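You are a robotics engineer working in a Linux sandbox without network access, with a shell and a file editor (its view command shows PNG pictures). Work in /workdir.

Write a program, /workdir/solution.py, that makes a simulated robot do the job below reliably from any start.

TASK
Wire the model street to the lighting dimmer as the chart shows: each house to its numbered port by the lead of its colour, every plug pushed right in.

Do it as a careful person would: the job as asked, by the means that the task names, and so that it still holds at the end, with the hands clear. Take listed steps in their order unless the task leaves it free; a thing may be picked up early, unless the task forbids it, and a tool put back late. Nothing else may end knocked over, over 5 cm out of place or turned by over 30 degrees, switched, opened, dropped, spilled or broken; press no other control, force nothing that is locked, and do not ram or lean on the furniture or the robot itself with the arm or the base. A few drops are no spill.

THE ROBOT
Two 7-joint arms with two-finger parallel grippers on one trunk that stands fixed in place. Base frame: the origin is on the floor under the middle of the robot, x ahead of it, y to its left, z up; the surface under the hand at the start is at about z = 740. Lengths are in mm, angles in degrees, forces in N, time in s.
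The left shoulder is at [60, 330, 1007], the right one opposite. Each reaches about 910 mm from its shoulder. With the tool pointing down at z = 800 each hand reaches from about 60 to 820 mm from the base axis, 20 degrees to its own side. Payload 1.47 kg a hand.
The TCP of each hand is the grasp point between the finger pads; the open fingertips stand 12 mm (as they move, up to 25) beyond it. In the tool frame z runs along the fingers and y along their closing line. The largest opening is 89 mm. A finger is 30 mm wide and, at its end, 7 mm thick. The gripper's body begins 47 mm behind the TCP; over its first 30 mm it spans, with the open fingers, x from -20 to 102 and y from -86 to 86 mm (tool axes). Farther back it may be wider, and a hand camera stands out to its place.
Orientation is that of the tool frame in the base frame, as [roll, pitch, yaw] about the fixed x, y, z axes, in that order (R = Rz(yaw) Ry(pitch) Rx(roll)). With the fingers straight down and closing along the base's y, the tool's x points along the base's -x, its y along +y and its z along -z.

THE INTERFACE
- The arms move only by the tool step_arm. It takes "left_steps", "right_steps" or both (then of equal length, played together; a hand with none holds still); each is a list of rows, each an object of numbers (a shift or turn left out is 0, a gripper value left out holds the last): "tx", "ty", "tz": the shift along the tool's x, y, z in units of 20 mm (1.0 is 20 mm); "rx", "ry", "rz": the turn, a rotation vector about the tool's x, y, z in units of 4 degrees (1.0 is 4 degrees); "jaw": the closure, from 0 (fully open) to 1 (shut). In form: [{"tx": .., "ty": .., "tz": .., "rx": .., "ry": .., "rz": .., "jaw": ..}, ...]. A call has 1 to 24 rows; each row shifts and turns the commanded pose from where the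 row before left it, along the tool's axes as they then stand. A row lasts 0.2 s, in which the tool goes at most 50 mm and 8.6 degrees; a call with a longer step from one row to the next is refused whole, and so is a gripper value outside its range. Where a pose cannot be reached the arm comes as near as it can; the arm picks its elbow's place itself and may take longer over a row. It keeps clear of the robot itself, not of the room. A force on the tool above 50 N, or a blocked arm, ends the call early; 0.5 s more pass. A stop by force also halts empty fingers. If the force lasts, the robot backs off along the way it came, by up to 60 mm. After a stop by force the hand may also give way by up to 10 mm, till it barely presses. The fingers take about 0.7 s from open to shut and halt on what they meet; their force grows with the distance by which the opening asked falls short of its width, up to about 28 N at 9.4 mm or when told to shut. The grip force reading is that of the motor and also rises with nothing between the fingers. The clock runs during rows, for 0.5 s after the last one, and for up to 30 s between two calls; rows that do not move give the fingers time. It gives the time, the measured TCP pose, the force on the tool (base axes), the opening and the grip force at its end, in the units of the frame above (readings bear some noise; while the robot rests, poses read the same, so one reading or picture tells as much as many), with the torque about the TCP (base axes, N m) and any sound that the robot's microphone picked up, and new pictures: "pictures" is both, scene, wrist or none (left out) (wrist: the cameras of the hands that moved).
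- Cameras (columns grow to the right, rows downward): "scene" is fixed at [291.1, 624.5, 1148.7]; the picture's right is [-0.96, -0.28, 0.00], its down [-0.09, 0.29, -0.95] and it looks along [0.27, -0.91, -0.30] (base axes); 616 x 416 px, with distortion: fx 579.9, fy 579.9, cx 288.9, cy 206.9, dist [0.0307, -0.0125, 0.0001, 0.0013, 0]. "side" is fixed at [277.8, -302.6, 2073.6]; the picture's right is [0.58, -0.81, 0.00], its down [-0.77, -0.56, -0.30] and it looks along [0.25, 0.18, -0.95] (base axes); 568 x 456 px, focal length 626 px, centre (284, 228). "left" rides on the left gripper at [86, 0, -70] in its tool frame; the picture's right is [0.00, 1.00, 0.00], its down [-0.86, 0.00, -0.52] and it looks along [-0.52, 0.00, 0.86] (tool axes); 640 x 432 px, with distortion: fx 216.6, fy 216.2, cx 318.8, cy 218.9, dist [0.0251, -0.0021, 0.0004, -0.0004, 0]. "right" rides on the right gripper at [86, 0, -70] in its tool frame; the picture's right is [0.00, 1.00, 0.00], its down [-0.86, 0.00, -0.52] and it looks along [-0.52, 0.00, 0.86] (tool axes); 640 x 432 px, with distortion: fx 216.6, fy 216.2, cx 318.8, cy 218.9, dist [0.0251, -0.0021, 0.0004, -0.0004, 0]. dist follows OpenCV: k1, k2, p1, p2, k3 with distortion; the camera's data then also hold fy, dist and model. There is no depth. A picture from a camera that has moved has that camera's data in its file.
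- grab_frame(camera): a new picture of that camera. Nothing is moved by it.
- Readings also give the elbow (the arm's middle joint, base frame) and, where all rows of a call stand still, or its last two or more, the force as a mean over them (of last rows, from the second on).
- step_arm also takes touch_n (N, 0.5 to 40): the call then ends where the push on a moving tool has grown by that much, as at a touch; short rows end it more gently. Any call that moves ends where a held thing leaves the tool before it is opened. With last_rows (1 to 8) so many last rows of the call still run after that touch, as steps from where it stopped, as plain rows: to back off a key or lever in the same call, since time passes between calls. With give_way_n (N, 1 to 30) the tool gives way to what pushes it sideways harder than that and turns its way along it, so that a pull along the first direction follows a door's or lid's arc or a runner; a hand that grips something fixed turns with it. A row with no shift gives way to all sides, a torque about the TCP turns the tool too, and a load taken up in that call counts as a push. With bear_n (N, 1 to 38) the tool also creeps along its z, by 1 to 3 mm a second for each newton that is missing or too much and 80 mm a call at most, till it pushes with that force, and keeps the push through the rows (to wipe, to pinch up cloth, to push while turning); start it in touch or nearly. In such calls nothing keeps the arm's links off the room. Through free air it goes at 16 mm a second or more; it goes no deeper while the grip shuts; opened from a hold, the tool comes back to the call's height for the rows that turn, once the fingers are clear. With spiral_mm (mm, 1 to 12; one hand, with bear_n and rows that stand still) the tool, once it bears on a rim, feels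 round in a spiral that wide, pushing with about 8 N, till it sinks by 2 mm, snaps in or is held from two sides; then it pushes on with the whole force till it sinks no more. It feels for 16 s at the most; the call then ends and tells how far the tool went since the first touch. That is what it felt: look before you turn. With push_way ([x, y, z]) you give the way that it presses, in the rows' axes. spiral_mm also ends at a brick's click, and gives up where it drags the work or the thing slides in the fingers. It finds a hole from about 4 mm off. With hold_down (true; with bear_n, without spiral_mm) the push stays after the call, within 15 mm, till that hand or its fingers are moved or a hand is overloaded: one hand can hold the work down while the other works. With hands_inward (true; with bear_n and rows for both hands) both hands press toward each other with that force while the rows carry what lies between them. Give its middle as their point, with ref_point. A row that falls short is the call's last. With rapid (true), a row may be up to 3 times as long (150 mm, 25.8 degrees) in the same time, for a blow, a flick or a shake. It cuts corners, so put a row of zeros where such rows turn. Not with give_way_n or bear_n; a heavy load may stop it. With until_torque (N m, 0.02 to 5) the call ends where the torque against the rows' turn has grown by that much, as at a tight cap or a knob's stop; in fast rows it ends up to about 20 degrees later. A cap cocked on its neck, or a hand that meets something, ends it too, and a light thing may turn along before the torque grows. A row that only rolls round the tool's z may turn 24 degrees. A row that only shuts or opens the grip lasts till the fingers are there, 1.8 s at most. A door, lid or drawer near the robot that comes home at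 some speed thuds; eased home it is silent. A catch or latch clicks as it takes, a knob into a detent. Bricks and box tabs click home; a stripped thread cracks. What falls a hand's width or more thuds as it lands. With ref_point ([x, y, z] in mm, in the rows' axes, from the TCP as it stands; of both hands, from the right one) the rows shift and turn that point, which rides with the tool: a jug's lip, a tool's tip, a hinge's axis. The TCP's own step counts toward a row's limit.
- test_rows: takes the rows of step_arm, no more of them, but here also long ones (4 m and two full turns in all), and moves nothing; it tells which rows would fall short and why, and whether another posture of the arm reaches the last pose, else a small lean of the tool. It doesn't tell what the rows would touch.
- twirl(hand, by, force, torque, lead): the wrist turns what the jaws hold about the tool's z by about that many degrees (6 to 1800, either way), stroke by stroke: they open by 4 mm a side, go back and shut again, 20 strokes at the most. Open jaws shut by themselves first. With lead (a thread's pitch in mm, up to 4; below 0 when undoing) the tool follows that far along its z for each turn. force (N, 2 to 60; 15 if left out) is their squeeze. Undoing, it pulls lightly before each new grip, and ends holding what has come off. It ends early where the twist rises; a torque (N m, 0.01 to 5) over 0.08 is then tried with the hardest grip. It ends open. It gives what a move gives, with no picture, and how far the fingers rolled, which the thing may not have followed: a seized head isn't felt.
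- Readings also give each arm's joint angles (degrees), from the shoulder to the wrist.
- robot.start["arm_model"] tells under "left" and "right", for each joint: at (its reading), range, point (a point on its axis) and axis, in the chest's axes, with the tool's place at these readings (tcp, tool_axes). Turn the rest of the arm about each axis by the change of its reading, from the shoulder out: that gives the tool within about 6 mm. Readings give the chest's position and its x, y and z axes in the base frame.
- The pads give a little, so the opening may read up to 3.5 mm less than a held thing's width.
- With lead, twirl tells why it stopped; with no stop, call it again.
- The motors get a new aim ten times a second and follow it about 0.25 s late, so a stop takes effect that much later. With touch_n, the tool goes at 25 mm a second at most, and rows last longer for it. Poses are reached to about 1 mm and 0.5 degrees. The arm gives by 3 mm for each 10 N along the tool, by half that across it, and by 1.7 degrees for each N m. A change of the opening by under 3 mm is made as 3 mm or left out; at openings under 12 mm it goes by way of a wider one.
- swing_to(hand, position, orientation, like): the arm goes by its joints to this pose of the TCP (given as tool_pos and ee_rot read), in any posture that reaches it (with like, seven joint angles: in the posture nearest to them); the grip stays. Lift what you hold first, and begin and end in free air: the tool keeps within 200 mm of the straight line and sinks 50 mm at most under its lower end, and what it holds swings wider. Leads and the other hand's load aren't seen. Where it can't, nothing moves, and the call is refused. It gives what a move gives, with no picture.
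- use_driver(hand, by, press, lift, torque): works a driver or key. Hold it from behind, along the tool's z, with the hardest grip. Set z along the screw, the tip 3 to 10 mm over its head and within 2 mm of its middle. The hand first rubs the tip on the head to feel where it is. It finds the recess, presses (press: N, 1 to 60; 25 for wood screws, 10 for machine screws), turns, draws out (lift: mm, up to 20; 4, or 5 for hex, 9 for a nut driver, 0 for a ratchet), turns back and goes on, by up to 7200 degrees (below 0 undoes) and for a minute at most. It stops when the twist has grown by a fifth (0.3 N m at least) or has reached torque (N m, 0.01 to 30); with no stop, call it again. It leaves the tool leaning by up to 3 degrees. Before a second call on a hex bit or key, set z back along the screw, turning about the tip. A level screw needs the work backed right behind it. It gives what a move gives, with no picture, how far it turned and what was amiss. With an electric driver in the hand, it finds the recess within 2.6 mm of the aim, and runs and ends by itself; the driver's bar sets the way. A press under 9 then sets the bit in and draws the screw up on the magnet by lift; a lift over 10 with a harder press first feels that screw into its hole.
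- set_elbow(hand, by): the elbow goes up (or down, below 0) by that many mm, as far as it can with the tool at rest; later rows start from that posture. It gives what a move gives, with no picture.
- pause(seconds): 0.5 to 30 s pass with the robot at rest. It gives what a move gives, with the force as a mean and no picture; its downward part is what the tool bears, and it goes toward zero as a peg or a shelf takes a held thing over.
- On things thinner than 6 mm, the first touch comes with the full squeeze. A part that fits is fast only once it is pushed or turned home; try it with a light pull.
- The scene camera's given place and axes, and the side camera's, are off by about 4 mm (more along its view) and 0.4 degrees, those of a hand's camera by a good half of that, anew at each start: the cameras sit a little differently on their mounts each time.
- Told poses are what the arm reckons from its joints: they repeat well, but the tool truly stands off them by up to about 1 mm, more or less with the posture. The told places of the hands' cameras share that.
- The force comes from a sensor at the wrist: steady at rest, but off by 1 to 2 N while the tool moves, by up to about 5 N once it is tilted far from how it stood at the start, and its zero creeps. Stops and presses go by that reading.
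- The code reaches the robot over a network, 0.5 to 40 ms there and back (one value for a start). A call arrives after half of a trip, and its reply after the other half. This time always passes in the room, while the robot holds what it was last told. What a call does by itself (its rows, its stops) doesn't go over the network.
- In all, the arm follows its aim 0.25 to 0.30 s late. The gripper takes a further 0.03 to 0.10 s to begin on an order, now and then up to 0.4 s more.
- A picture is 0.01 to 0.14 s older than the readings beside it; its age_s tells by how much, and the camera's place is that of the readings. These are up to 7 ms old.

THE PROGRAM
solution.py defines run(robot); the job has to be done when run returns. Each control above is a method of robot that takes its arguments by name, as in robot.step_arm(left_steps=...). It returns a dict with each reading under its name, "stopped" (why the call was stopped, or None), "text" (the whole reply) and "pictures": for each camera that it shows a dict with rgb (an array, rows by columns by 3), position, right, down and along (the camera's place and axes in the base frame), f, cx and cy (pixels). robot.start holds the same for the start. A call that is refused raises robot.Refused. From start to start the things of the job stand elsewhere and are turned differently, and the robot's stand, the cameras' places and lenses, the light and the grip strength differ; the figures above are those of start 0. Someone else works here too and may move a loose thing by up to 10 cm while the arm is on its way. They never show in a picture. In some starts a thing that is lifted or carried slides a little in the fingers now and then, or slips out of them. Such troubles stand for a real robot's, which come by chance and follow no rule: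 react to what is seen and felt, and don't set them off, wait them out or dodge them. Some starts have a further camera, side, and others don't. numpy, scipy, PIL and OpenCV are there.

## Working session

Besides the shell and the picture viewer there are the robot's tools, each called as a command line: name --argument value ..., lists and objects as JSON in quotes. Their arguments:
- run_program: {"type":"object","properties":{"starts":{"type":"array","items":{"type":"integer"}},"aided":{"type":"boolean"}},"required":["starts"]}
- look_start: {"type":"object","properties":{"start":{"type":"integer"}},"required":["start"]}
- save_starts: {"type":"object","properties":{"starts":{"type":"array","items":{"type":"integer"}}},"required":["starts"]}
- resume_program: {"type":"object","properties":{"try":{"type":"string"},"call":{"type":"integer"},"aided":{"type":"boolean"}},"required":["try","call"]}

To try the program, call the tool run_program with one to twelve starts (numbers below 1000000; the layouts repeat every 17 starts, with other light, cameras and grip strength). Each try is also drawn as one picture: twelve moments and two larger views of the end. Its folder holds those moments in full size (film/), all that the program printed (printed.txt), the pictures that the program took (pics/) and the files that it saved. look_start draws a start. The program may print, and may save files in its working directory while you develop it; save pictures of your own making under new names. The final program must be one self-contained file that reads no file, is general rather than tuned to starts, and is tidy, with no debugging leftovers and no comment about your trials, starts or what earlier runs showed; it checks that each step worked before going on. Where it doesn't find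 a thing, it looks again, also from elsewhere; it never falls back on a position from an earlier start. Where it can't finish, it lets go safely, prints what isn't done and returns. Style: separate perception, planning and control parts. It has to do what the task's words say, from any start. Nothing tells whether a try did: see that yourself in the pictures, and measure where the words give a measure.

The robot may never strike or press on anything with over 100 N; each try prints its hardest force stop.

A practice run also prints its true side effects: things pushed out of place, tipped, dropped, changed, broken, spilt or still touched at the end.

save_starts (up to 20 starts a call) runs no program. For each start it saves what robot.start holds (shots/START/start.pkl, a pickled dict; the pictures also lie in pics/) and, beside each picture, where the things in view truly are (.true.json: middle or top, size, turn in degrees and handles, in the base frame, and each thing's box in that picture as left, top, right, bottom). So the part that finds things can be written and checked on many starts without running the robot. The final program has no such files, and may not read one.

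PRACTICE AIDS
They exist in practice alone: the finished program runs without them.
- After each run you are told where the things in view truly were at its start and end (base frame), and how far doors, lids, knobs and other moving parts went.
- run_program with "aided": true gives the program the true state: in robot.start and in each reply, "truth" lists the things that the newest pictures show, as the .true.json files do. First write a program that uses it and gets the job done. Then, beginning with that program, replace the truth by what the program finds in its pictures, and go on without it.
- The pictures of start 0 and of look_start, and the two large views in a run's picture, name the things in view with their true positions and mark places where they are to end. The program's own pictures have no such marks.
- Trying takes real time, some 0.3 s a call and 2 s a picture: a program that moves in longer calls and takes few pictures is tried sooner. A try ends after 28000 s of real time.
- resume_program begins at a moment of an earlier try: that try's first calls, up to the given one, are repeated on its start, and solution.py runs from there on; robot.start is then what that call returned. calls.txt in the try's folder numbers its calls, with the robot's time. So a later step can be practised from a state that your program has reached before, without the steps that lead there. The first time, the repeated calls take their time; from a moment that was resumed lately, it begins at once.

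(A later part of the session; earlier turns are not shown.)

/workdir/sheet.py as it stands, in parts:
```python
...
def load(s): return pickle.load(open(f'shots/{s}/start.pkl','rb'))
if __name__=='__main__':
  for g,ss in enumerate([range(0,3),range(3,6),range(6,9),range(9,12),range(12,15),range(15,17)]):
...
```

View /workdir/v/sheetb0.png

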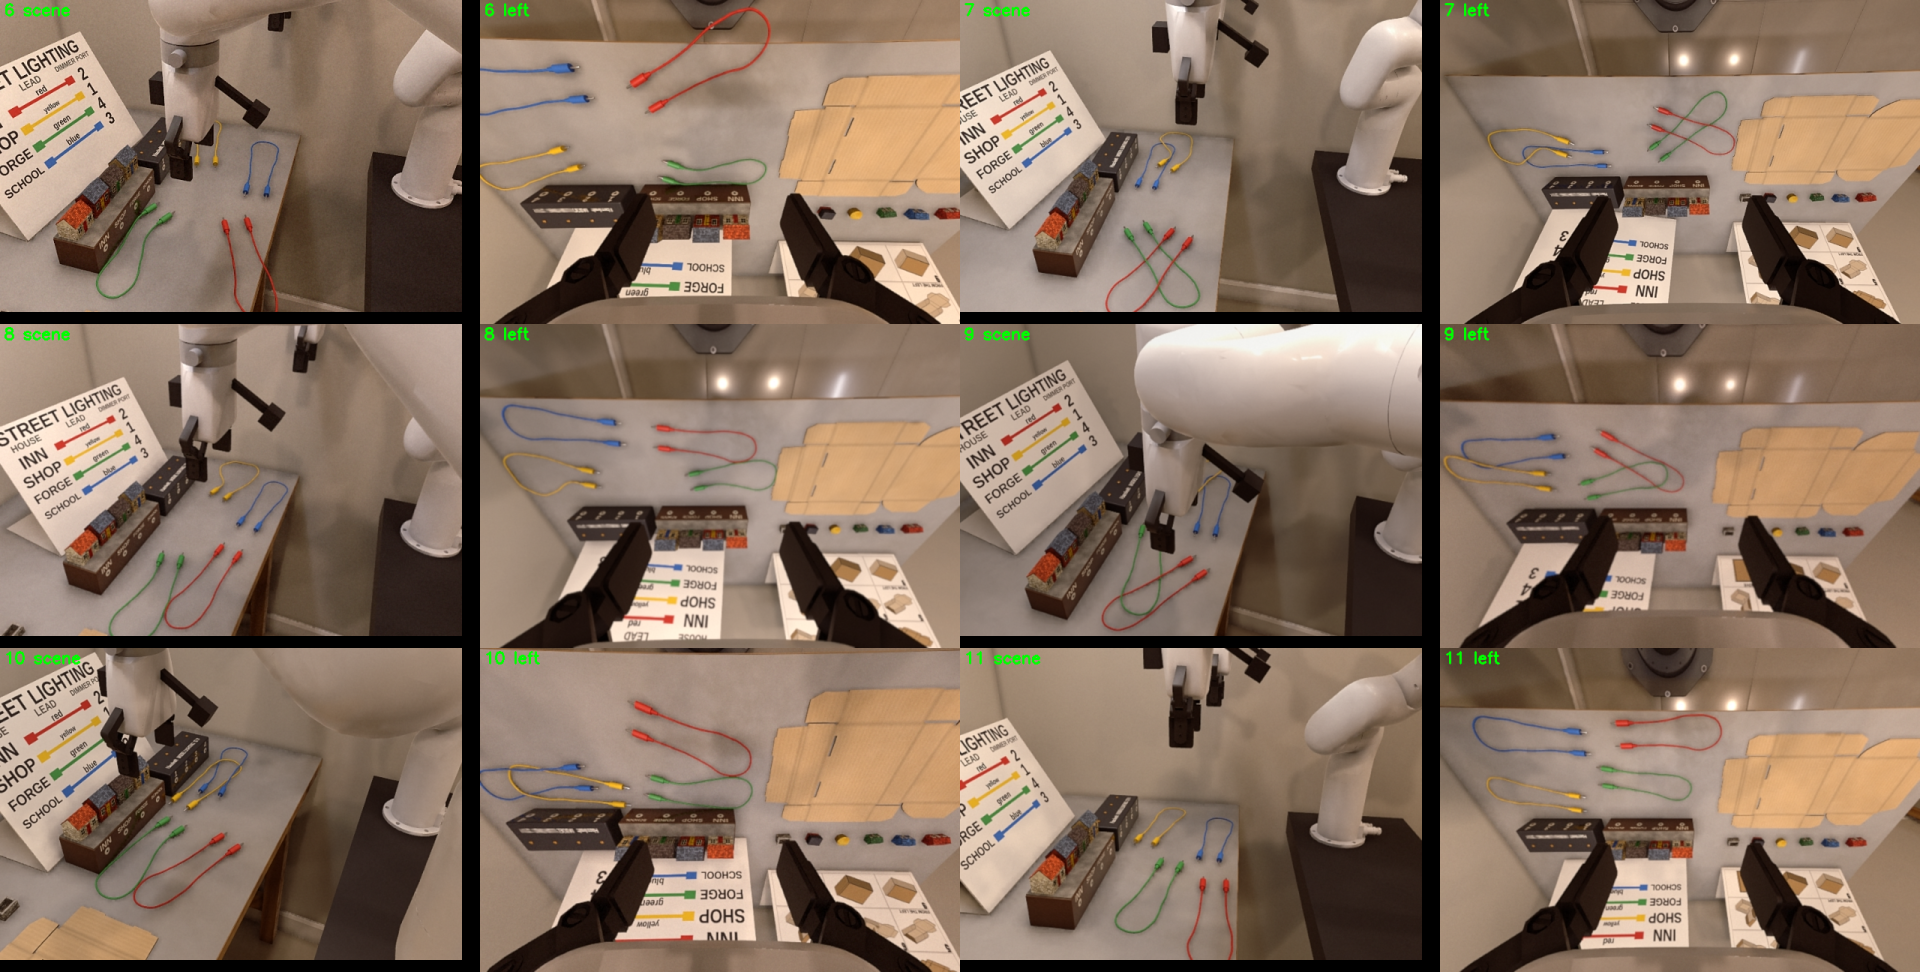

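View /workdir/v/sheetb1.png

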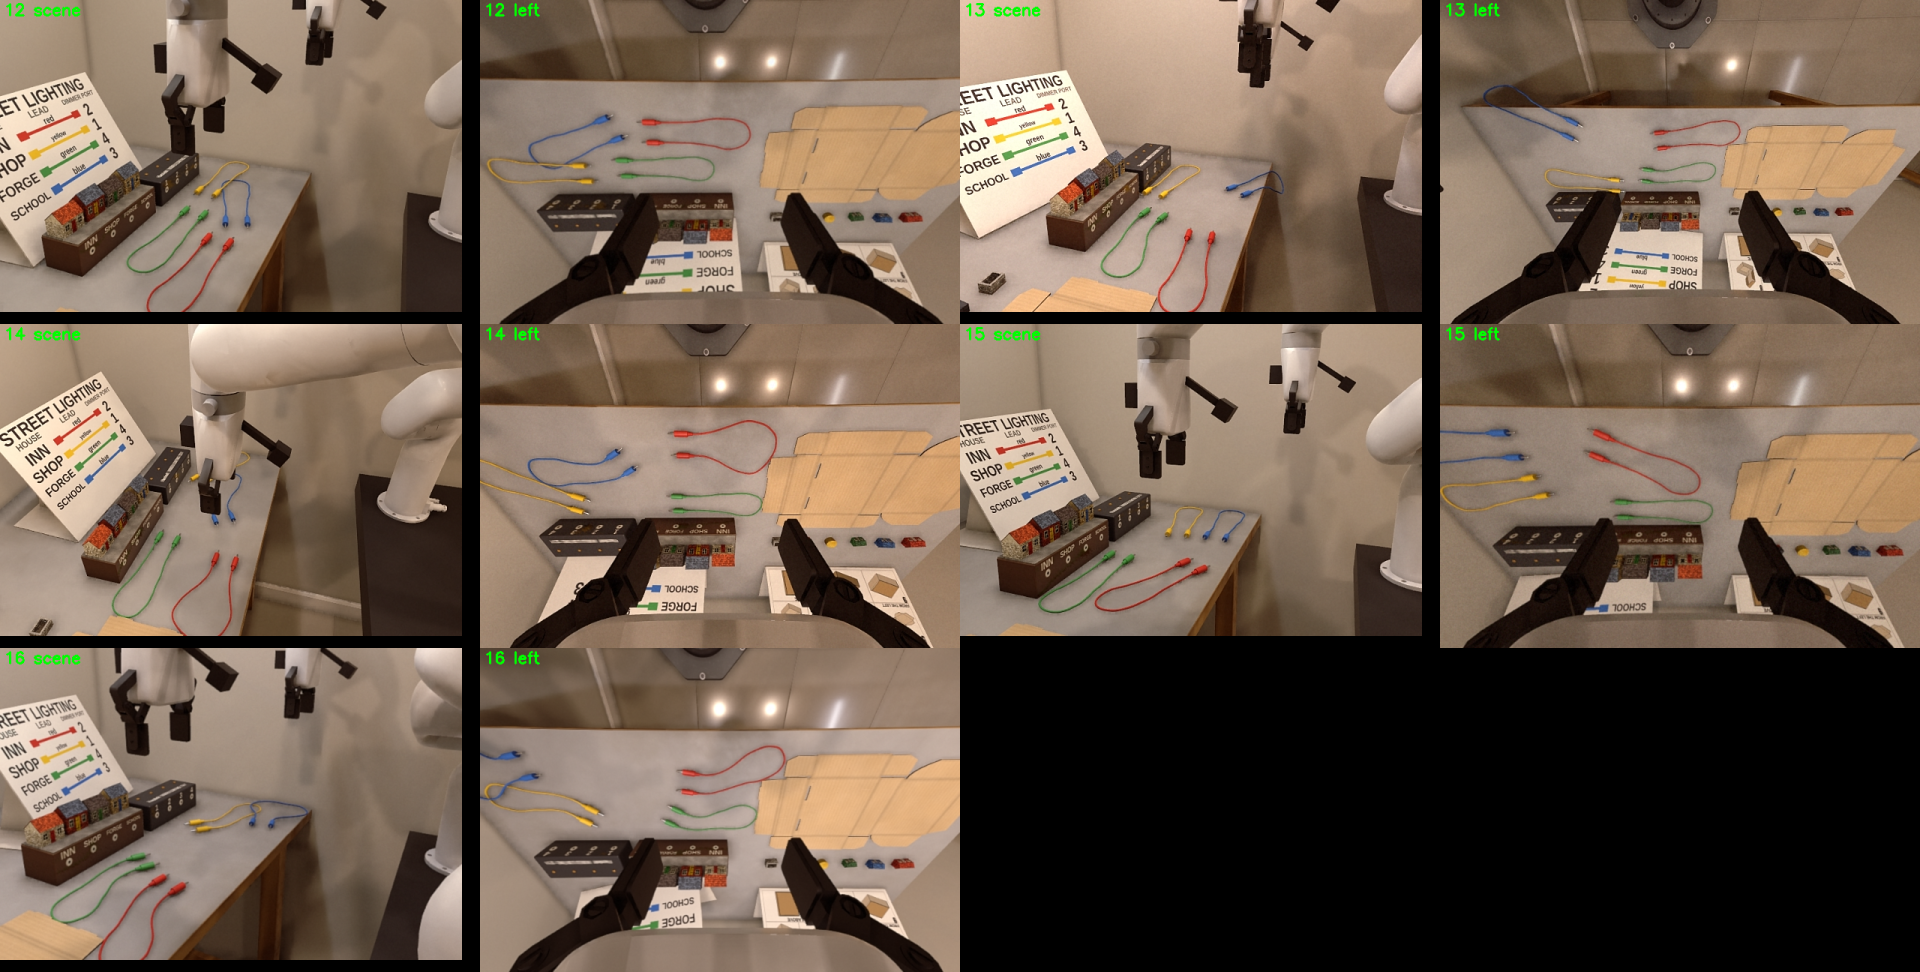

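```bash
cd /workdir; cat > lst.py <<'E'
import json,glob,numpy as np
for s in range(17):
    T={}
    for f in glob.glob(f'shots/{s}/pics/*.true.json'):
        for t in json.load(open(f))['things']:
            T[(t['name'],tuple(t['centre']))]=t
    print(s, ' '.join(f"{k[0][0]}({t['centre'][0]:.0f},{t['centre'][1]:.0f},{t['centre'][2]:.0f},{t['yaw']:.0f})" for k,t in sorted(T.items()) if 'plug' in k[0]), set(k[0] for k in T if 'plug' not in k[0] and 'lead' not in k[0] and 'card' not in k[0]))
E
python3 lst.py
```

```text
0 b(482,-161,746,20) b(525,-146,746,20) g(590,-174,746,-178) g(635,-173,746,-178) r(446,-60,746,159) r(488,-77,746,159) y(605,-251,746,-21) y(648,-268,746,-21) set()
1 b(424,-246,746,13) b(468,-235,746,13) g(514,-67,746,151) g(553,-89,746,151) r(398,-68,746,-175) r(443,-64,746,-175) y(564,-192,746,35) y(600,-167,746,34) set()
2 b(435,-296,746,-9) b(480,-303,746,-9) g(605,-4,746,157) g(647,-22,746,157) r(454,-53,746,165) r(498,-65,746,165) y(560,-290,746,33) y(597,-266,746,33) set()
3 b(433,-262,746,12) b(478,-253,746,12) g(548,-149,746,-178) g(593,-142,746,-179) r(457,-89,746,160) r(494,-110,746,168) y(602,-307,746,13) y(646,-297,746,13) set()
4 b(440,-341,746,8) b(485,-334,746,8) g(465,-159,746,-178) g(510,-158,746,-178) r(455,-66,746,-173) r(500,-61,746,-173) y(544,-318,746,27) y(584,-297,746,27) set()
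5 b(479,-184,746,10) b(525,-175,746,11) g(585,-125,746,161) g(628,-139,746,161) r(455,-95,746,-169) r(500,-87,746,-169) y(482,-271,746,6) y(527,-267,746,6) set()
6 b(383,-213,746,5) b(428,-209,746,5) g(560,-69,746,157) g(602,-87,746,157) r(399,-103,746,-153) r(440,-82,746,-153) y(526,-293,746,16) y(569,-280,746,16) set()
7 b(582,-211,746,-2) b(628,-212,746,-2) g(566,-58,746,-143) g(602,-31,746,-141) r(471,-27,746,160) r(514,-47,746,158) y(549,-294,746,-26) y(589,-313,746,-26) set()
8 b(440,-212,746,-6) b(485,-217,746,-6) g(562,-44,746,-166) g(606,-33,746,-166) r(452,-103,746,173) r(497,-108,746,173) y(554,-303,746,-15) y(597,-315,746,-15) set()
9 b(464,-215,746,7) b(509,-210,746,5) g(579,-168,746,-162) g(627,-165,746,-167) r(459,-86,746,149) r(499,-112,746,146) y(554,-272,746,-4) y(599,-277,746,-10) set()
10 b(470,-233,746,6) b(515,-225,746,-2) g(493,-70,746,163) g(536,-83,746,163) r(366,-68,746,159) r(409,-84,746,159) y(509,-157,746,-14) y(555,-166,746,-6) set()
11 b(338,-170,746,-5) b(383,-174,746,-5) g(420,-122,746,170) g(465,-129,746,170) r(321,-66,746,-178) r(366,-65,746,-178) y(494,-221,746,-11) y(538,-229,746,-11) set()
12 b(467,-175,746,21) b(509,-159,746,21) g(563,-168,746,178) g(609,-169,746,178) r(472,-85,746,178) r(518,-87,746,178) y(578,-268,746,-1) y(624,-269,746,-2) set()
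13 b(432,-238,746,-32) b(473,-263,746,-32) g(578,-66,746,169) g(622,-74,746,169) r(459,-22,746,-173) r(505,-17,746,-173) y(617,-167,746,-7) y(661,-173,746,-7) set()
14 b(486,-165,746,31) b(525,-142,746,31) g(595,-49,746,177) g(640,-51,746,178) r(444,-20,746,179) r(490,-21,746,179) y(597,-285,746,-26) y(638,-304,746,-26) set()
15 b(439,-375,746,2) b(485,-373,746,2) g(592,-192,746,176) g(638,-195,746,176) r(441,-200,746,154) r(482,-219,746,154) y(529,-366,746,11) y(573,-357,746,11) set()
16 b(446,-335,746,13) b(490,-325,746,13) g(571,-30,746,150) g(610,-53,746,150) r(478,8,746,171) r(523,1,746,171) y(572,-228,746,-38) y(607,-255,746,-38) set()
```

```bash
cd /workdir; cat > xlib.py <<'E'
import numpy as np, pickle, math
from scipy.spatial.transform import Rotation as Rot

def rot(yaw=0., pitch=0., roll=0.):
    """tool down; -x of tool along heading yaw; pitch>0 leans the fingers forward"""
    base=np.diag([-1.,1,-1])
    return Rot.from_euler('z',yaw,degrees=True).as_matrix()@Rot.from_euler('y',-pitch,degrees=True).as_matrix()@Rot.from_euler('x',roll,degrees=True).as_matrix()@base
class X:
    def __init__(s,robot):
        s.r=robot; s.last=robot.start; s.log=[]
    def pose(s,h):
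        return np.array(s.last[h+'_tool_pos'],float), Rot.from_euler('xyz',s.last[h+'_ee_rot'],degrees=True).as_matrix()
    def rows(s,h,p1,R1,step=40,turn=8,jaw=None):
        p0,R0=s.pose(h)
        if R1 is None: R1=R0
        p1=np.array(p1,float)
        rv=Rot.from_matrix(R0.T@R1).as_rotvec()
        n=max(1,math.ceil(np.linalg.norm(p1-p0)/step),math.ceil(np.degrees(np.linalg.norm(rv))/turn))
        out=[]
        for i in range(n):
            R=R0@Rot.from_rotvec(rv*i/n).as_matrix()
            t=R.T@(p1-p0)/n/20; w=np.degrees(rv)/n/4
            d=dict(tx=t[0],ty=t[1],tz=t[2],rx=w[0],ry=w[1],rz=w[2])
            d={k:float(v) for k,v in d.items()}
            if jaw is not None: d['jaw']=jaw
            out.append(d)
        return out
    def step(s,h,rows,**k):
        for i in range(0,len(rows),24):
            s.last=s.r.step_arm(**{h+'_steps':rows[i:i+24]},**k)
            if s.last['stopped']: break
        L=s.last
        print(h,L['time_s'],L[h+'_tool_pos'],L[h+'_ee_rot'],'F',L[h+'_wrist_force'],'op',L[h+'_opening'],L[h+'_grasp_force'],'stop',L['stopped'])
        return L
    def move(s,h,p,R=None,step=40,turn=8,jaw=None,**k):
        return s.step(h,s.rows(h,p,R,step,turn,jaw),**k)
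    def jaw(s,h,j,n=1):
        return s.step(h,[{'jaw':j}]*n)
    def pic(s,c,tag=''):
        g=s.r.grab_frame(camera=c)
        d=dict(g['pictures'][c]); d['tag']=tag; d['cam']=c; d['truth']=g.get('truth')
        for h in('left','right'): d[h+'_pose']=s.pose(h)
        s.log.append(d); return g
    def save(s): pickle.dump(s.log,open('log.pkl','wb'))
E
cat > mk.sh <<'E'
#!/bin/bash
cat xlib.py $1 > solution.py
E
chmod +x mk.sh
cat > e1.py <<'E'
def run(robot):
    x=X(robot)
    x.move('left',[400,300,1030],rot())
    g=x.pic('right'); print(g.keys()); print(g['text'])
    x.move('right',[560,-200,960],rot()); x.pic('right')
    print(x.last['text'])
    x.move('right',[580,-90,830],rot(0,20)); x.pic('right')
    x.move('right',[600,-90,800],rot(0,0)); x.pic('right'); x.pic('scene'); x.pic('side')
    x.move('right',[600,-300,800],rot(0,0)); x.pic('right')
    x.move('right',[580,-300,830],rot(0,20)); x.pic('right')
    x.move('right',[560,-200,900],rot(0,30)); x.pic('right')
    x.move('right',[560,-200,900],rot(0,-10)); x.pic('right')
    x.move('right',[488,-77,830],rot(-111,0))
    x.move('right',[488,-77,790],rot(-111,0)); x.pic('right'); x.pic('scene')
    print(x.last['text'])
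    x.move('right',[488,-77,770],rot(-111,0),jaw=.6); x.pic('right')
    x.move('right',[488,-77,900],rot(-111,0))
    x.save()
E
./mk.sh e1.py
```

```text
(no output)
```

run_program --starts '[0]' --aided true

```text
start 0: the program ran to its end; ended at 19 s after 25 calls; force stops 0; side effects: none; picture: runs/002_start0/film.png
truly, at the start (base frame, mm): red lead middle [512.0, 50.0, 742.0]; red jack plug middle [488.0, -77.0, 746.0], turned 159.0 degrees; red jack plug middle [446.0, -60.0, 746.0], turned 159.0 degrees; yellow lead middle [581.0, -378.0, 743.0]; yellow jack plug middle [605.0, -251.0, 746.0], turned -21.0 degrees; yellow jack plug middle [648.0, -268.0, 746.0], turned -21.0 degrees; green lead middle [608.0, -46.0, 742.0]; green jack plug middle [635.0, -173.0, 746.0], turned -178.0 degrees; green jack plug middle [590.0, -174.0, 746.0], turned -178.0 degrees; blue lead middle [546.0, -273.0, 742.0]; blue jack plug middle [482.0, -161.0, 746.0], turned 20.0 degrees; blue jack plug middle [525.0, -146.0, 746.0], turned 20.0 degrees; flat card box inner wall middle [573.0, 194.0, 741.0], turned to 0.0 degrees (shut 90.0, open 0.0); flat card box left front ear middle [467.0, 248.0, 741.0], turned to -0.0 degrees (shut 90.0, open 0.0); flat card box wall top middle [573.0, 221.0, 741.0], turned to -0.0 degrees (shut 90.0, open 0.0); flat card box front wall middle [573.0, 249.0, 741.0], turned to -0.0 degrees (shut 90.0, open 0.0)
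truly, at the end (base frame, mm): red lead middle [512.0, 50.0, 742.0]; red jack plug middle [488.0, -77.0, 746.0], turned 159.0 degrees; red jack plug middle [446.0, -60.0, 746.0], turned 159.0 degrees; yellow lead middle [581.0, -378.0, 743.0]; yellow jack plug middle [605.0, -251.0, 746.0], turned -21.0 degrees; yellow jack plug middle [648.0, -268.0, 746.0], turned -21.0 degrees; green lead middle [608.0, -46.0, 742.0]; green jack plug middle [635.0, -173.0, 746.0], turned -178.0 degrees; green jack plug middle [590.0, -174.0, 746.0], turned -178.0 degrees; blue lead middle [546.0, -273.0, 742.0]; blue jack plug middle [482.0, -161.0, 746.0], turned 20.0 degrees; blue jack plug middle [525.0, -146.0, 746.0], turned 20.0 degrees; flat card box left side middle [467.0, 350.0, 741.0], turned to -0.0 degrees (shut 90.0, open 0.0); flat card box left front ear middle [467.0, 248.0, 741.0], turned to -0.0 degrees (shut 90.0, open 0.0); flat card box left back ear middle [467.0, 451.0, 741.0], turned to 0.0 degrees (shut 90.0, open 0.0); flat card box front wall middle [573.0, 249.0, 741.0], turned to -0.0 degrees (shut 90.0, open 0.0)
truly, parts that move: flat card box inner wall turns from 90 (shut) to 0 (open) degrees: 0 at the start, 0 to 0 on the way, 0 at the end; flat card box left front ear turns from 90 (shut) to 0 (open) degrees: -0 at the start, -0 to -0 on the way, -0 at the end; flat card box wall top turns from 90 (shut) to 0 (open) degrees: -0 at the start, -0 to -0 on the way, -0 at the end; flat card box front wall turns from 90 (shut) to 0 (open) degrees: -0 at the start, -0 to -0 on the way, -0 at the end; flat card box left side turns from 90 (shut) to 0 (open) degrees: -0 at the start, -0 to -0 on the way, -0 at the end; flat card box left back ear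 turns from 90 (shut) to 0 (open) degrees: 0 at the start, 0 to 0 on the way, 0 at the end
-0.1]
left_torque: [0.01, 0.01, 0.01]
left_opening: 88.7
left_grasp_force: 0.1
left_joint angles: [16.8, -27.3, -9.5, 132.1, -4.5, 74.9, -170.6]
left_elbow: [-21.9, 363.7, 1290.9]
right_tool_pos: [559.6, -201.0, 959.9]
right_ee_rot: [-180.0, 0.0, -180.0]
right_wrist_force: [0.1, 0.0, 0.0]
right_torque: [-0.01, 0.01, 0.0]
right_opening: 88.7
right_grasp_force: 0.0
right_joint angles: [-99.1, -31.3, 100.3, 105.3, 32.6, 71.7, 171.5]
right_elbow: [135.8, -180.1, 1252.9]
right joints allow a turn about the tool's z of: [20.0, -360.0]
chest position: [-0.0, 0.0, 1006.9]
chest axes: [[1.0, 0.0, 0.0], [0.0, 1.0, 0.0], [0.0, 0.0, 1.0]]
right 6.9 [580.6, -88.2, 830.1] [-179.9, 20.2, -179.9] F [-0.4, -1.0, 0.2] op 88.7 0.0 stop None
right 8.3 [599.9, -90.4, 799.9] [180.0, -0.2, 179.9] F [0.0, 0.1, 0.2] op 88.7 0.0 stop None
right 10.2 [600.3, -299.7, 799.8] [179.9, -0.1, 179.9] F [0.0, -0.1, 0.0] op 88.7 0.1 stop None
right 11.3 [579.3, -299.9, 829.6] [179.8, 20.1, 179.9] F [-0.2, -0.2, 0.3] op 88.7 0.1 stop None
right 13.4 [560.0, -200.1, 899.3] [179.9, 29.9, -179.8] F [-0.8, -1.0, 0.4] op 88.7 0.0 stop None
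right 15.2 [560.1, -200.7, 900.1] [-179.7, -10.1, 179.7] F [-0.3, 0.0, -0.5] op 88.7 0.0 stop None
right 16.6 [544.1, -172.7, 884.5] [-177.9, -7.8, 155.6] F [0.3, 0.4, -0.5] op 88.7 0.2 stop None
right 17.3 [542.9, -173.0, 883.7] [-178.0, -8.0, 155.6] F [0.3, 0.3, 0.0] op 88.7 0.1 stop None
time_s: 17.3
left_tool_pos: [399.9, 299.4, 1029.3]
left_ee_rot: [180.0, 0.0, 179.9]
left_wrist_force: [-0.1, 0.0, -0.1]
left_torque: [0.0, -0.01, 0.01]
left_opening: 88.7
left_grasp_force: 0.0
left_joint angles: [16.8, -27.3, -9.6, 132.1, -4.5, 74.9, -170.6]
left_elbow: [-21.9, 363.7, 1290.9]
right_tool_pos: [542.9, -173.0, 883.7]
right_ee_rot: [-178.0, -8.0, 155.6]
right_wrist_force: [0.3, 0.3, 0.0]
right_torque: [-0.05, 0.03, 0.01]
right_opening: 88.7
right_grasp_force: 0.1
right_joint angles: [-110.0, -98.8, 63.5, 100.6, 91.5, 125.4, 175.3]
right_elbow: [203.9, -71.2, 985.1]
right hand out of reach, approached as far as the arm can: row 1 (row 1: joint 7 at its end (1 is at the shoulder); short by 13.0 mm and 8.0 degrees)
right joints allow a turn about the tool's z of: [0.0, -350.0]
chest position: [-0.0, 0.0, 1006.9]
chest axes: [[1.0, 0.0, 0.0], [0.0, 1.0, 0.0], [0.0, 0.0, 1.0]]
right 18.5 [542.9, -173.1, 883.7] [-178.0, -8.0, 155.6] F [0.2, 0.3, -0.1] op 36.0 0.1 stop None
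right 19.3 [542.9, -173.1, 883.7] [-178.0, -8.0, 155.6] F [0.4, 0.3, -0.1] op 36.0 0.0 stop None
```

```bash
cd /workdir; ls runs/002_start0 runs/002_start0/pics; head -c 2500 runs/002_start0/printed.txt; cat runs/002_start0/calls.txt | head -8
cat > show.py <<'E'
import pickle,sys,cv2,numpy as np,glob
def grid(ims,n=3,sc=1.):
    H=max(i.shape[0] for i in ims); W=max(i.shape[1] for i in ims); out=[]
    for a in ims:
        im=np.zeros((H,W,3),np.uint8); im[:a.shape[0],:a.shape[1]]=a
        out.append(cv2.resize(im,None,fx=sc,fy=sc,interpolation=cv2.INTER_AREA if sc<1 else cv2.INTER_CUBIC))
    while len(out)%n: out.append(out[0]*0)
    return np.vstack([np.hstack(out[i:i+n]) for i in range(0,len(out),n)])
if __name__=='__main__':
    L=pickle.load(open(glob.glob(f'runs/{sys.argv[1]}*/log.pkl')[0],'rb'))
    idx=eval(sys.argv[2]); n=int(sys.argv[3]); sc=float(sys.argv[4])
    crop=eval(sys.argv[5]) if len(sys.argv)>5 else None
    ims=[]
    for i in idx:
        a=L[i]['rgb'][...,::-1].copy()
        if crop: a=a[crop[1]:crop[3],crop[0]:crop[2]].copy()
        a=cv2.resize(a,None,fx=sc,fy=sc,interpolation=cv2.INTER_AREA if sc<1 else cv2.INTER_CUBIC)
        cv2.putText(a,f"{i} {L[i].get('tag','')}",(3,14),0,.5,(0,255,0),1); ims.append(a)
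    cv2.imwrite('v/a.png',grid(ims,n))
E
python3 show.py 002 "range(1,10)" 3 1
```

```text
runs/002_start0:
calls.txt
film
film.png
log.pkl
pics
printed.txt
solution.py

runs/002_start0/pics:
000_left.json
000_left.png
000_right.json
000_right.png
000_scene.json
000_scene.png
000_side.json
000_side.png
002_right.json
002_right.png
004_right.json
004_right.png
007_right.json
007_right.png
009_right.json
009_right.png
010_scene.json
010_scene.png
011_side.json
011_side.png
013_right.json
013_right.png
015_right.json
015_right.png
018_right.json
018_right.png
020_right.json
020_right.png
023_right.json
023_right.png
024_scene.json
024_scene.png
026_right.json
026_right.png
left 2.1 [399.8, 300.0, 1029.3] [-179.9, 0.0, 180.0] F [0.1, -0.1, -0.4] op 88.7 0.1 stop None
dict_keys(['stopped', 'text', 'taken', 'truth', 'pictures'])
taken
right 4.6 [559.6, -201.0, 959.9] [-180.0, 0.0, -180.0] F [0.1, 0.0, 0.0] op 88.7 0.0 stop None
time_s: 4.6
left_tool_pos: [399.8, 299.5, 1029.3]
left_ee_rot: [180.0, 0.0, 179.9]
left_wrist_force: [0.1, 0.1, -0.1]
left_torque: [0.01, 0.01, 0.01]
left_opening: 88.7
left_grasp_force: 0.1
left_joint angles: [16.8, -27.3, -9.5, 132.1, -4.5, 74.9, -170.6]
left_elbow: [-21.9, 363.7, 1290.9]
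right_tool_pos: [559.6, -201.0, 959.9]
right_ee_rot: [-180.0, 0.0, -180.0]
right_wrist_force: [0.1, 0.0, 0.0]
right_torque: [-0.01, 0.01, 0.0]
right_opening: 88.7
right_grasp_force: 0.0
right_joint angles: [-99.1, -31.3, 100.3, 105.3, 32.6, 71.7, 171.5]
right_elbow: [135.8, -180.1, 1252.9]
right joints allow a turn about the tool's z of: [20.0, -360.0]
chest position: [-0.0, 0.0, 1006.9]
chest axes: [[1.0, 0.0, 0.0], [0.0, 1.0, 0.0], [0.0, 0.0, 1.0]]
right 6.9 [580.6, -88.2, 830.1] [-179.9, 20.2, -179.9] F [-0.4, -1.0, 0.2] op 88.7 0.0 stop None
right 8.3 [599.9, -90.4, 799.9] [180.0, -0.2, 179.9] F [0.0, 0.1, 0.2] op 88.7 0.0 stop None
right 10.2 [600.3, -299.7, 799.8] [179.9, -0.1, 179.9] F [0.0, -0.1, 0.0] op 88.7 0.1 stop None
right 11.3 [579.3, -299.9, 829.6] [179.8, 20.1, 179.9] F [-0.2, -0.2, 0.3] op 88.7 0.1 stop None
right 13.4 [560.0, -200.1, 899.3] [179.9, 29.9, -179.8] F [-0.8, -1.0, 0.4] op 88.7 0.0 stop None
right 15.2 [560.1, -200.7, 900.1] [-179.7, -10.1, 179.7] F [-0.3, 0.0, -0.5] op 88.7 0.0 stop None
right 16.6 [544.1, -172.7, 884.5] [-177.9, -7.8, 155.6] F [0.3, 0.4, -0.5] op 88.7 0.2 stop None
right 17.3 [542.9, -173.0, 883.7] [-178.0, -8.0, 155.6] F [0.3, 0.3, 0.0] op 88.7 0.1 stop None
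time_s: 17.3
left_tool_pos: [399.9, 299.4, 1029.3]
left_ee_rot: [180.0, 0.0, 179.9]
left_wrist_force: [-0.1, 0.0, -0.1]
left_torque: [0.0, -0.01, 0.01]
left_opening: 88.7
left_grasp_force: 0.0
left_joint angles: [16.8, -27.3, -9.6, 132.1, -4.5, 74.9, -170.6]
left_elbow: [-21.9, 363.7, 1290.9]
right_tool_pos: [542.9, -173.0, 883.7]
right_ee_rot: [-178.0, -8.0, 155.6]
right_wrist_force: [0.3, 0.3, 0.0]
right_torque: [-0.05, 0.03, 0.01]
right_opening: 88.7
right_grasp_force: 0.1
right_joint angles: [-110.0, -98.8, 63.5, 100.6, 91.5, 125.4, 175.3]
right_elbow: [203.9, -71.2, 985.1]
right hand out of reach, approached as far as the arm can: row 1 (row 1: joint 7 at its end (1 is at the shoulder); short by 13.0 mm and 81 2.1 s step_arm
2 2.1 s grab_frame
3 4.6 s step_arm
4 4.6 s grab_frame
5 6.9 s step_arm
6 6.9 s grab_frame
7 8.3 s step_arm
8 8.3 s grab_frame
```

View /workdir/v/a.png

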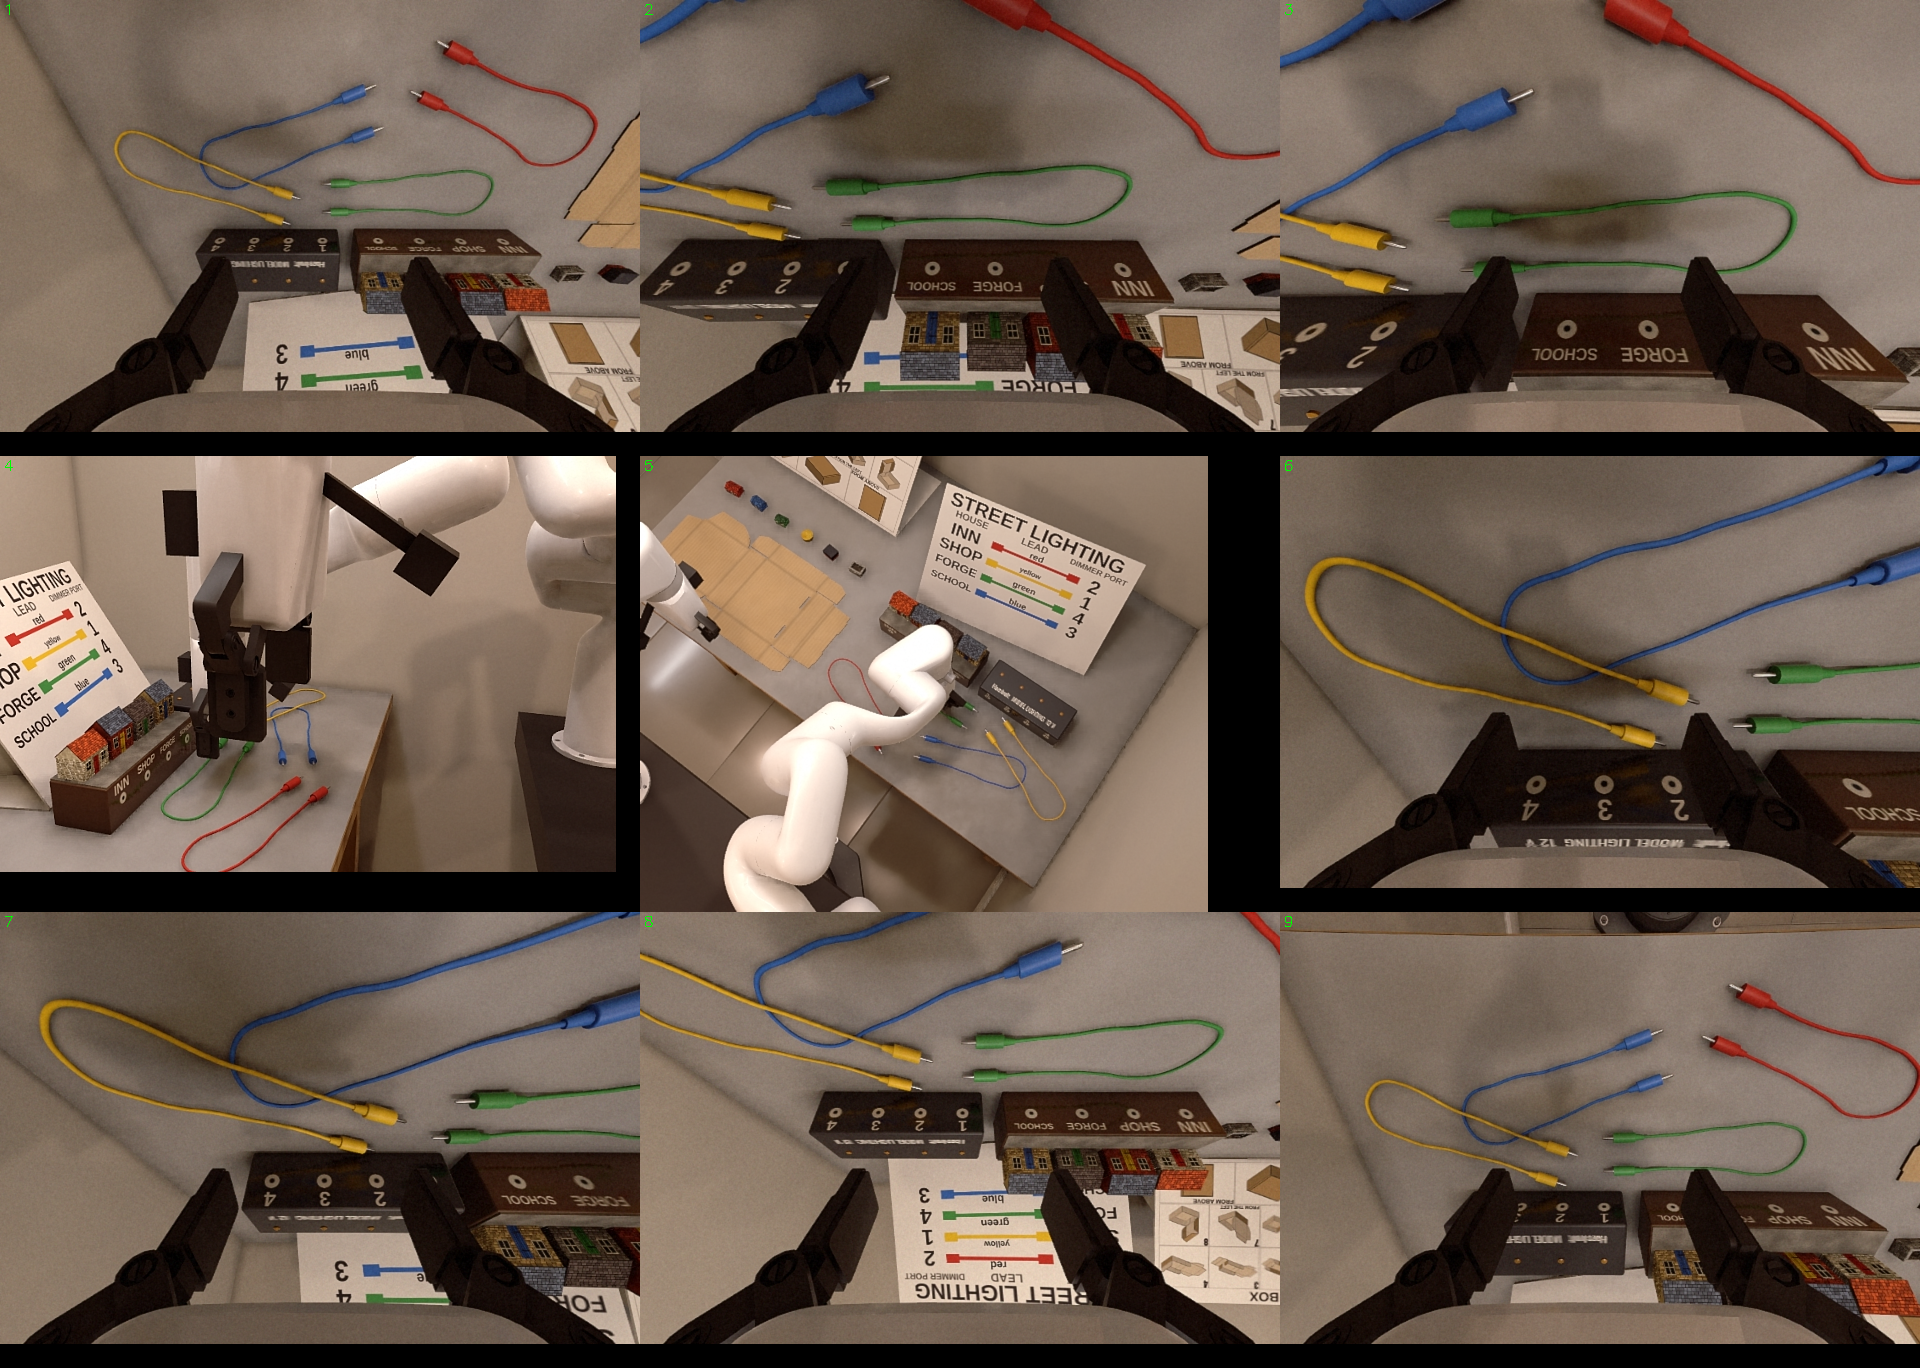

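```bash
cd /workdir; cat > geo.py <<'E'
import numpy as np, cv2, pickle, glob
class Cam:
    def __init__(s,d):
        s.p=np.array(d['position'],float); s.R=np.array([d['right'],d['down'],d['along']],float).T
        s.K=np.array([[d['f'],0,d['cx']],[0,d.get('fy',d['f']),d['cy']],[0,0,1.]]); s.d=np.array(d.get('dist',np.zeros(5)),float); s.rgb=d['rgb']
    def proj(s,P):
        P=np.asarray(P,float); c=(P.reshape(-1,3)-s.p)@s.R
        x=c[:,0]/c[:,2]; y=c[:,1]/c[:,2]; r2=x*x+y*y; k1,k2,p1,p2,k3=s.d
        g=1+k1*r2+k2*r2*r2
        u=x*g+2*p1*x*y+p2*(r2+2*x*x); v=y*g+p1*(r2+2*y*y)+2*p2*x*y
        return np.stack([u*s.K[0,0]+s.K[0,2],v*s.K[1,1]+s.K[1,2]],-1).reshape(P.shape[:-1]+(2,))
    def ray(s,uv):
        n=cv2.undistortPoints(np.asarray(uv,float).reshape(-1,1,2),s.K,s.d).reshape(-1,2)
        r=np.c_[n,np.ones(len(n))]@s.R.T; return r/np.linalg.norm(r,axis=1,keepdims=True)
    def ortho(s,o,a,b,na,nb,res):
        i,j=np.meshgrid(np.arange(na),np.arange(nb))
        P=np.array(o,float)+i[...,None]*res*np.array(a,float)+j[...,None]*res*np.array(b,float)
        uv=s.proj(P).astype(np.float32)
        return cv2.remap(s.rgb,uv[...,0],uv[...,1],cv2.INTER_CUBIC)
def tri(obs):
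    A=np.zeros((3,3));b=np.zeros(3)
    for c,uv in obs:
        r=c.ray(uv)[0]; M=np.eye(3)-np.outer(r,r); A+=M; b+=M@c.p
    P=np.linalg.solve(A,b); return P,[np.round(c.proj(P)-uv,1) for c,uv in obs]
def log(n): return pickle.load(open(glob.glob(f'runs/{n}*/log.pkl')[0],'rb'))
E
cat > t.py <<'E'
from geo import *
L=log('002'); C=[Cam(d) for d in L]
def ref(i,uv):
    g=cv2.cvtColor(C[i].rgb,cv2.COLOR_RGB2GRAY).astype(float); u,v=uv
    w=g[v-3:v+4,u-3:u+4]; w=np.clip(w.max()*.6-w,0,None); yy,xx=np.mgrid[-3:4,-3:4]; w*=(xx**2+yy**2<=9)
    return (C[i],np.array([u+(w*xx).sum()/w.sum(),v+(w*yy).sum()/w.sum()]))
for n,o in dict(school=[(2,(292,268)),(3,(287,329)),(6,(576,332)),(7,(517,270)),(8,(392,201))],forge=[(2,(355,268)),(3,(368,329)),(7,(584,270)),(8,(442,201))],inn=[(2,(482,269)),(3,(534,331)),(8,(546,201))],p2=[(2,(152,268)),(3,(106,329)),(6,(392,328)),(7,(376,269)),(8,(280,200))],p3=[(2,(96,268)),(6,(323,328)),(7,(324,269)),(8,(238,200))],p4=[(2,(40,268)),(6,(256,328)),(7,(271,269)),(8,(195,200))]).items():
    P,r=tri([(C[i],np.array(uv,float)) for i,uv in o]); print(n,P.round(1),r)
a=C[3].ortho([555,-120,746],[0,-1,0],[-1,0,0],600,400,.125)
b=C[2].ortho([555,-120,746],[0,-1,0],[-1,0,0],600,400,.125)
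f=C[3].ortho([668,10,800],[0,-1,0],[0,0,-1],1200,360,1/6.)
f2=C[7].ortho([668,-200,800],[0,-1,0],[0,0,-1],1200,360,1/6.)
cv2.imwrite('v/a.png',np.vstack([np.hstack([a,b]),f,f2])[...,::-1])
E
python3 t.py
```

```text
school [ 667.4 -112.9  773.4] [array([0.6, 0.6]), array([-0. ,  0.1]), array([ 1.2, -1.7]), array([-0.7, -0.7]), array([-1. ,  0.9])]
forge [666.  -53.4 773.8] [array([0.1, 0.4]), array([-0.3, -0.6]), array([-0. , -0.6]), array([-0.1,  0.5])]
inn [664.3  63.7 774.8] [array([0.3, 0.4]), array([-0.5, -0.8]), array([-0.2,  0.1])]
p2 [ 666.6 -244.9  772.7] [array([0.1, 0. ]), array([-1.4,  1. ]), array([ 0. , -1.5]), array([-0.5, -1.1]), array([0.5, 1.1])]
p3 [ 665.7 -294.9  773.3] [array([-0.1,  0.6]), array([ 1.3, -1.6]), array([-0.8, -0.8]), array([-0.1,  1.1])]
p4 [ 665.7 -344.8  773. ] [array([-0.4,  0.8]), array([ 0.5, -1.5]), array([-0.2, -0.7]), array([0.1, 0.8])]
```

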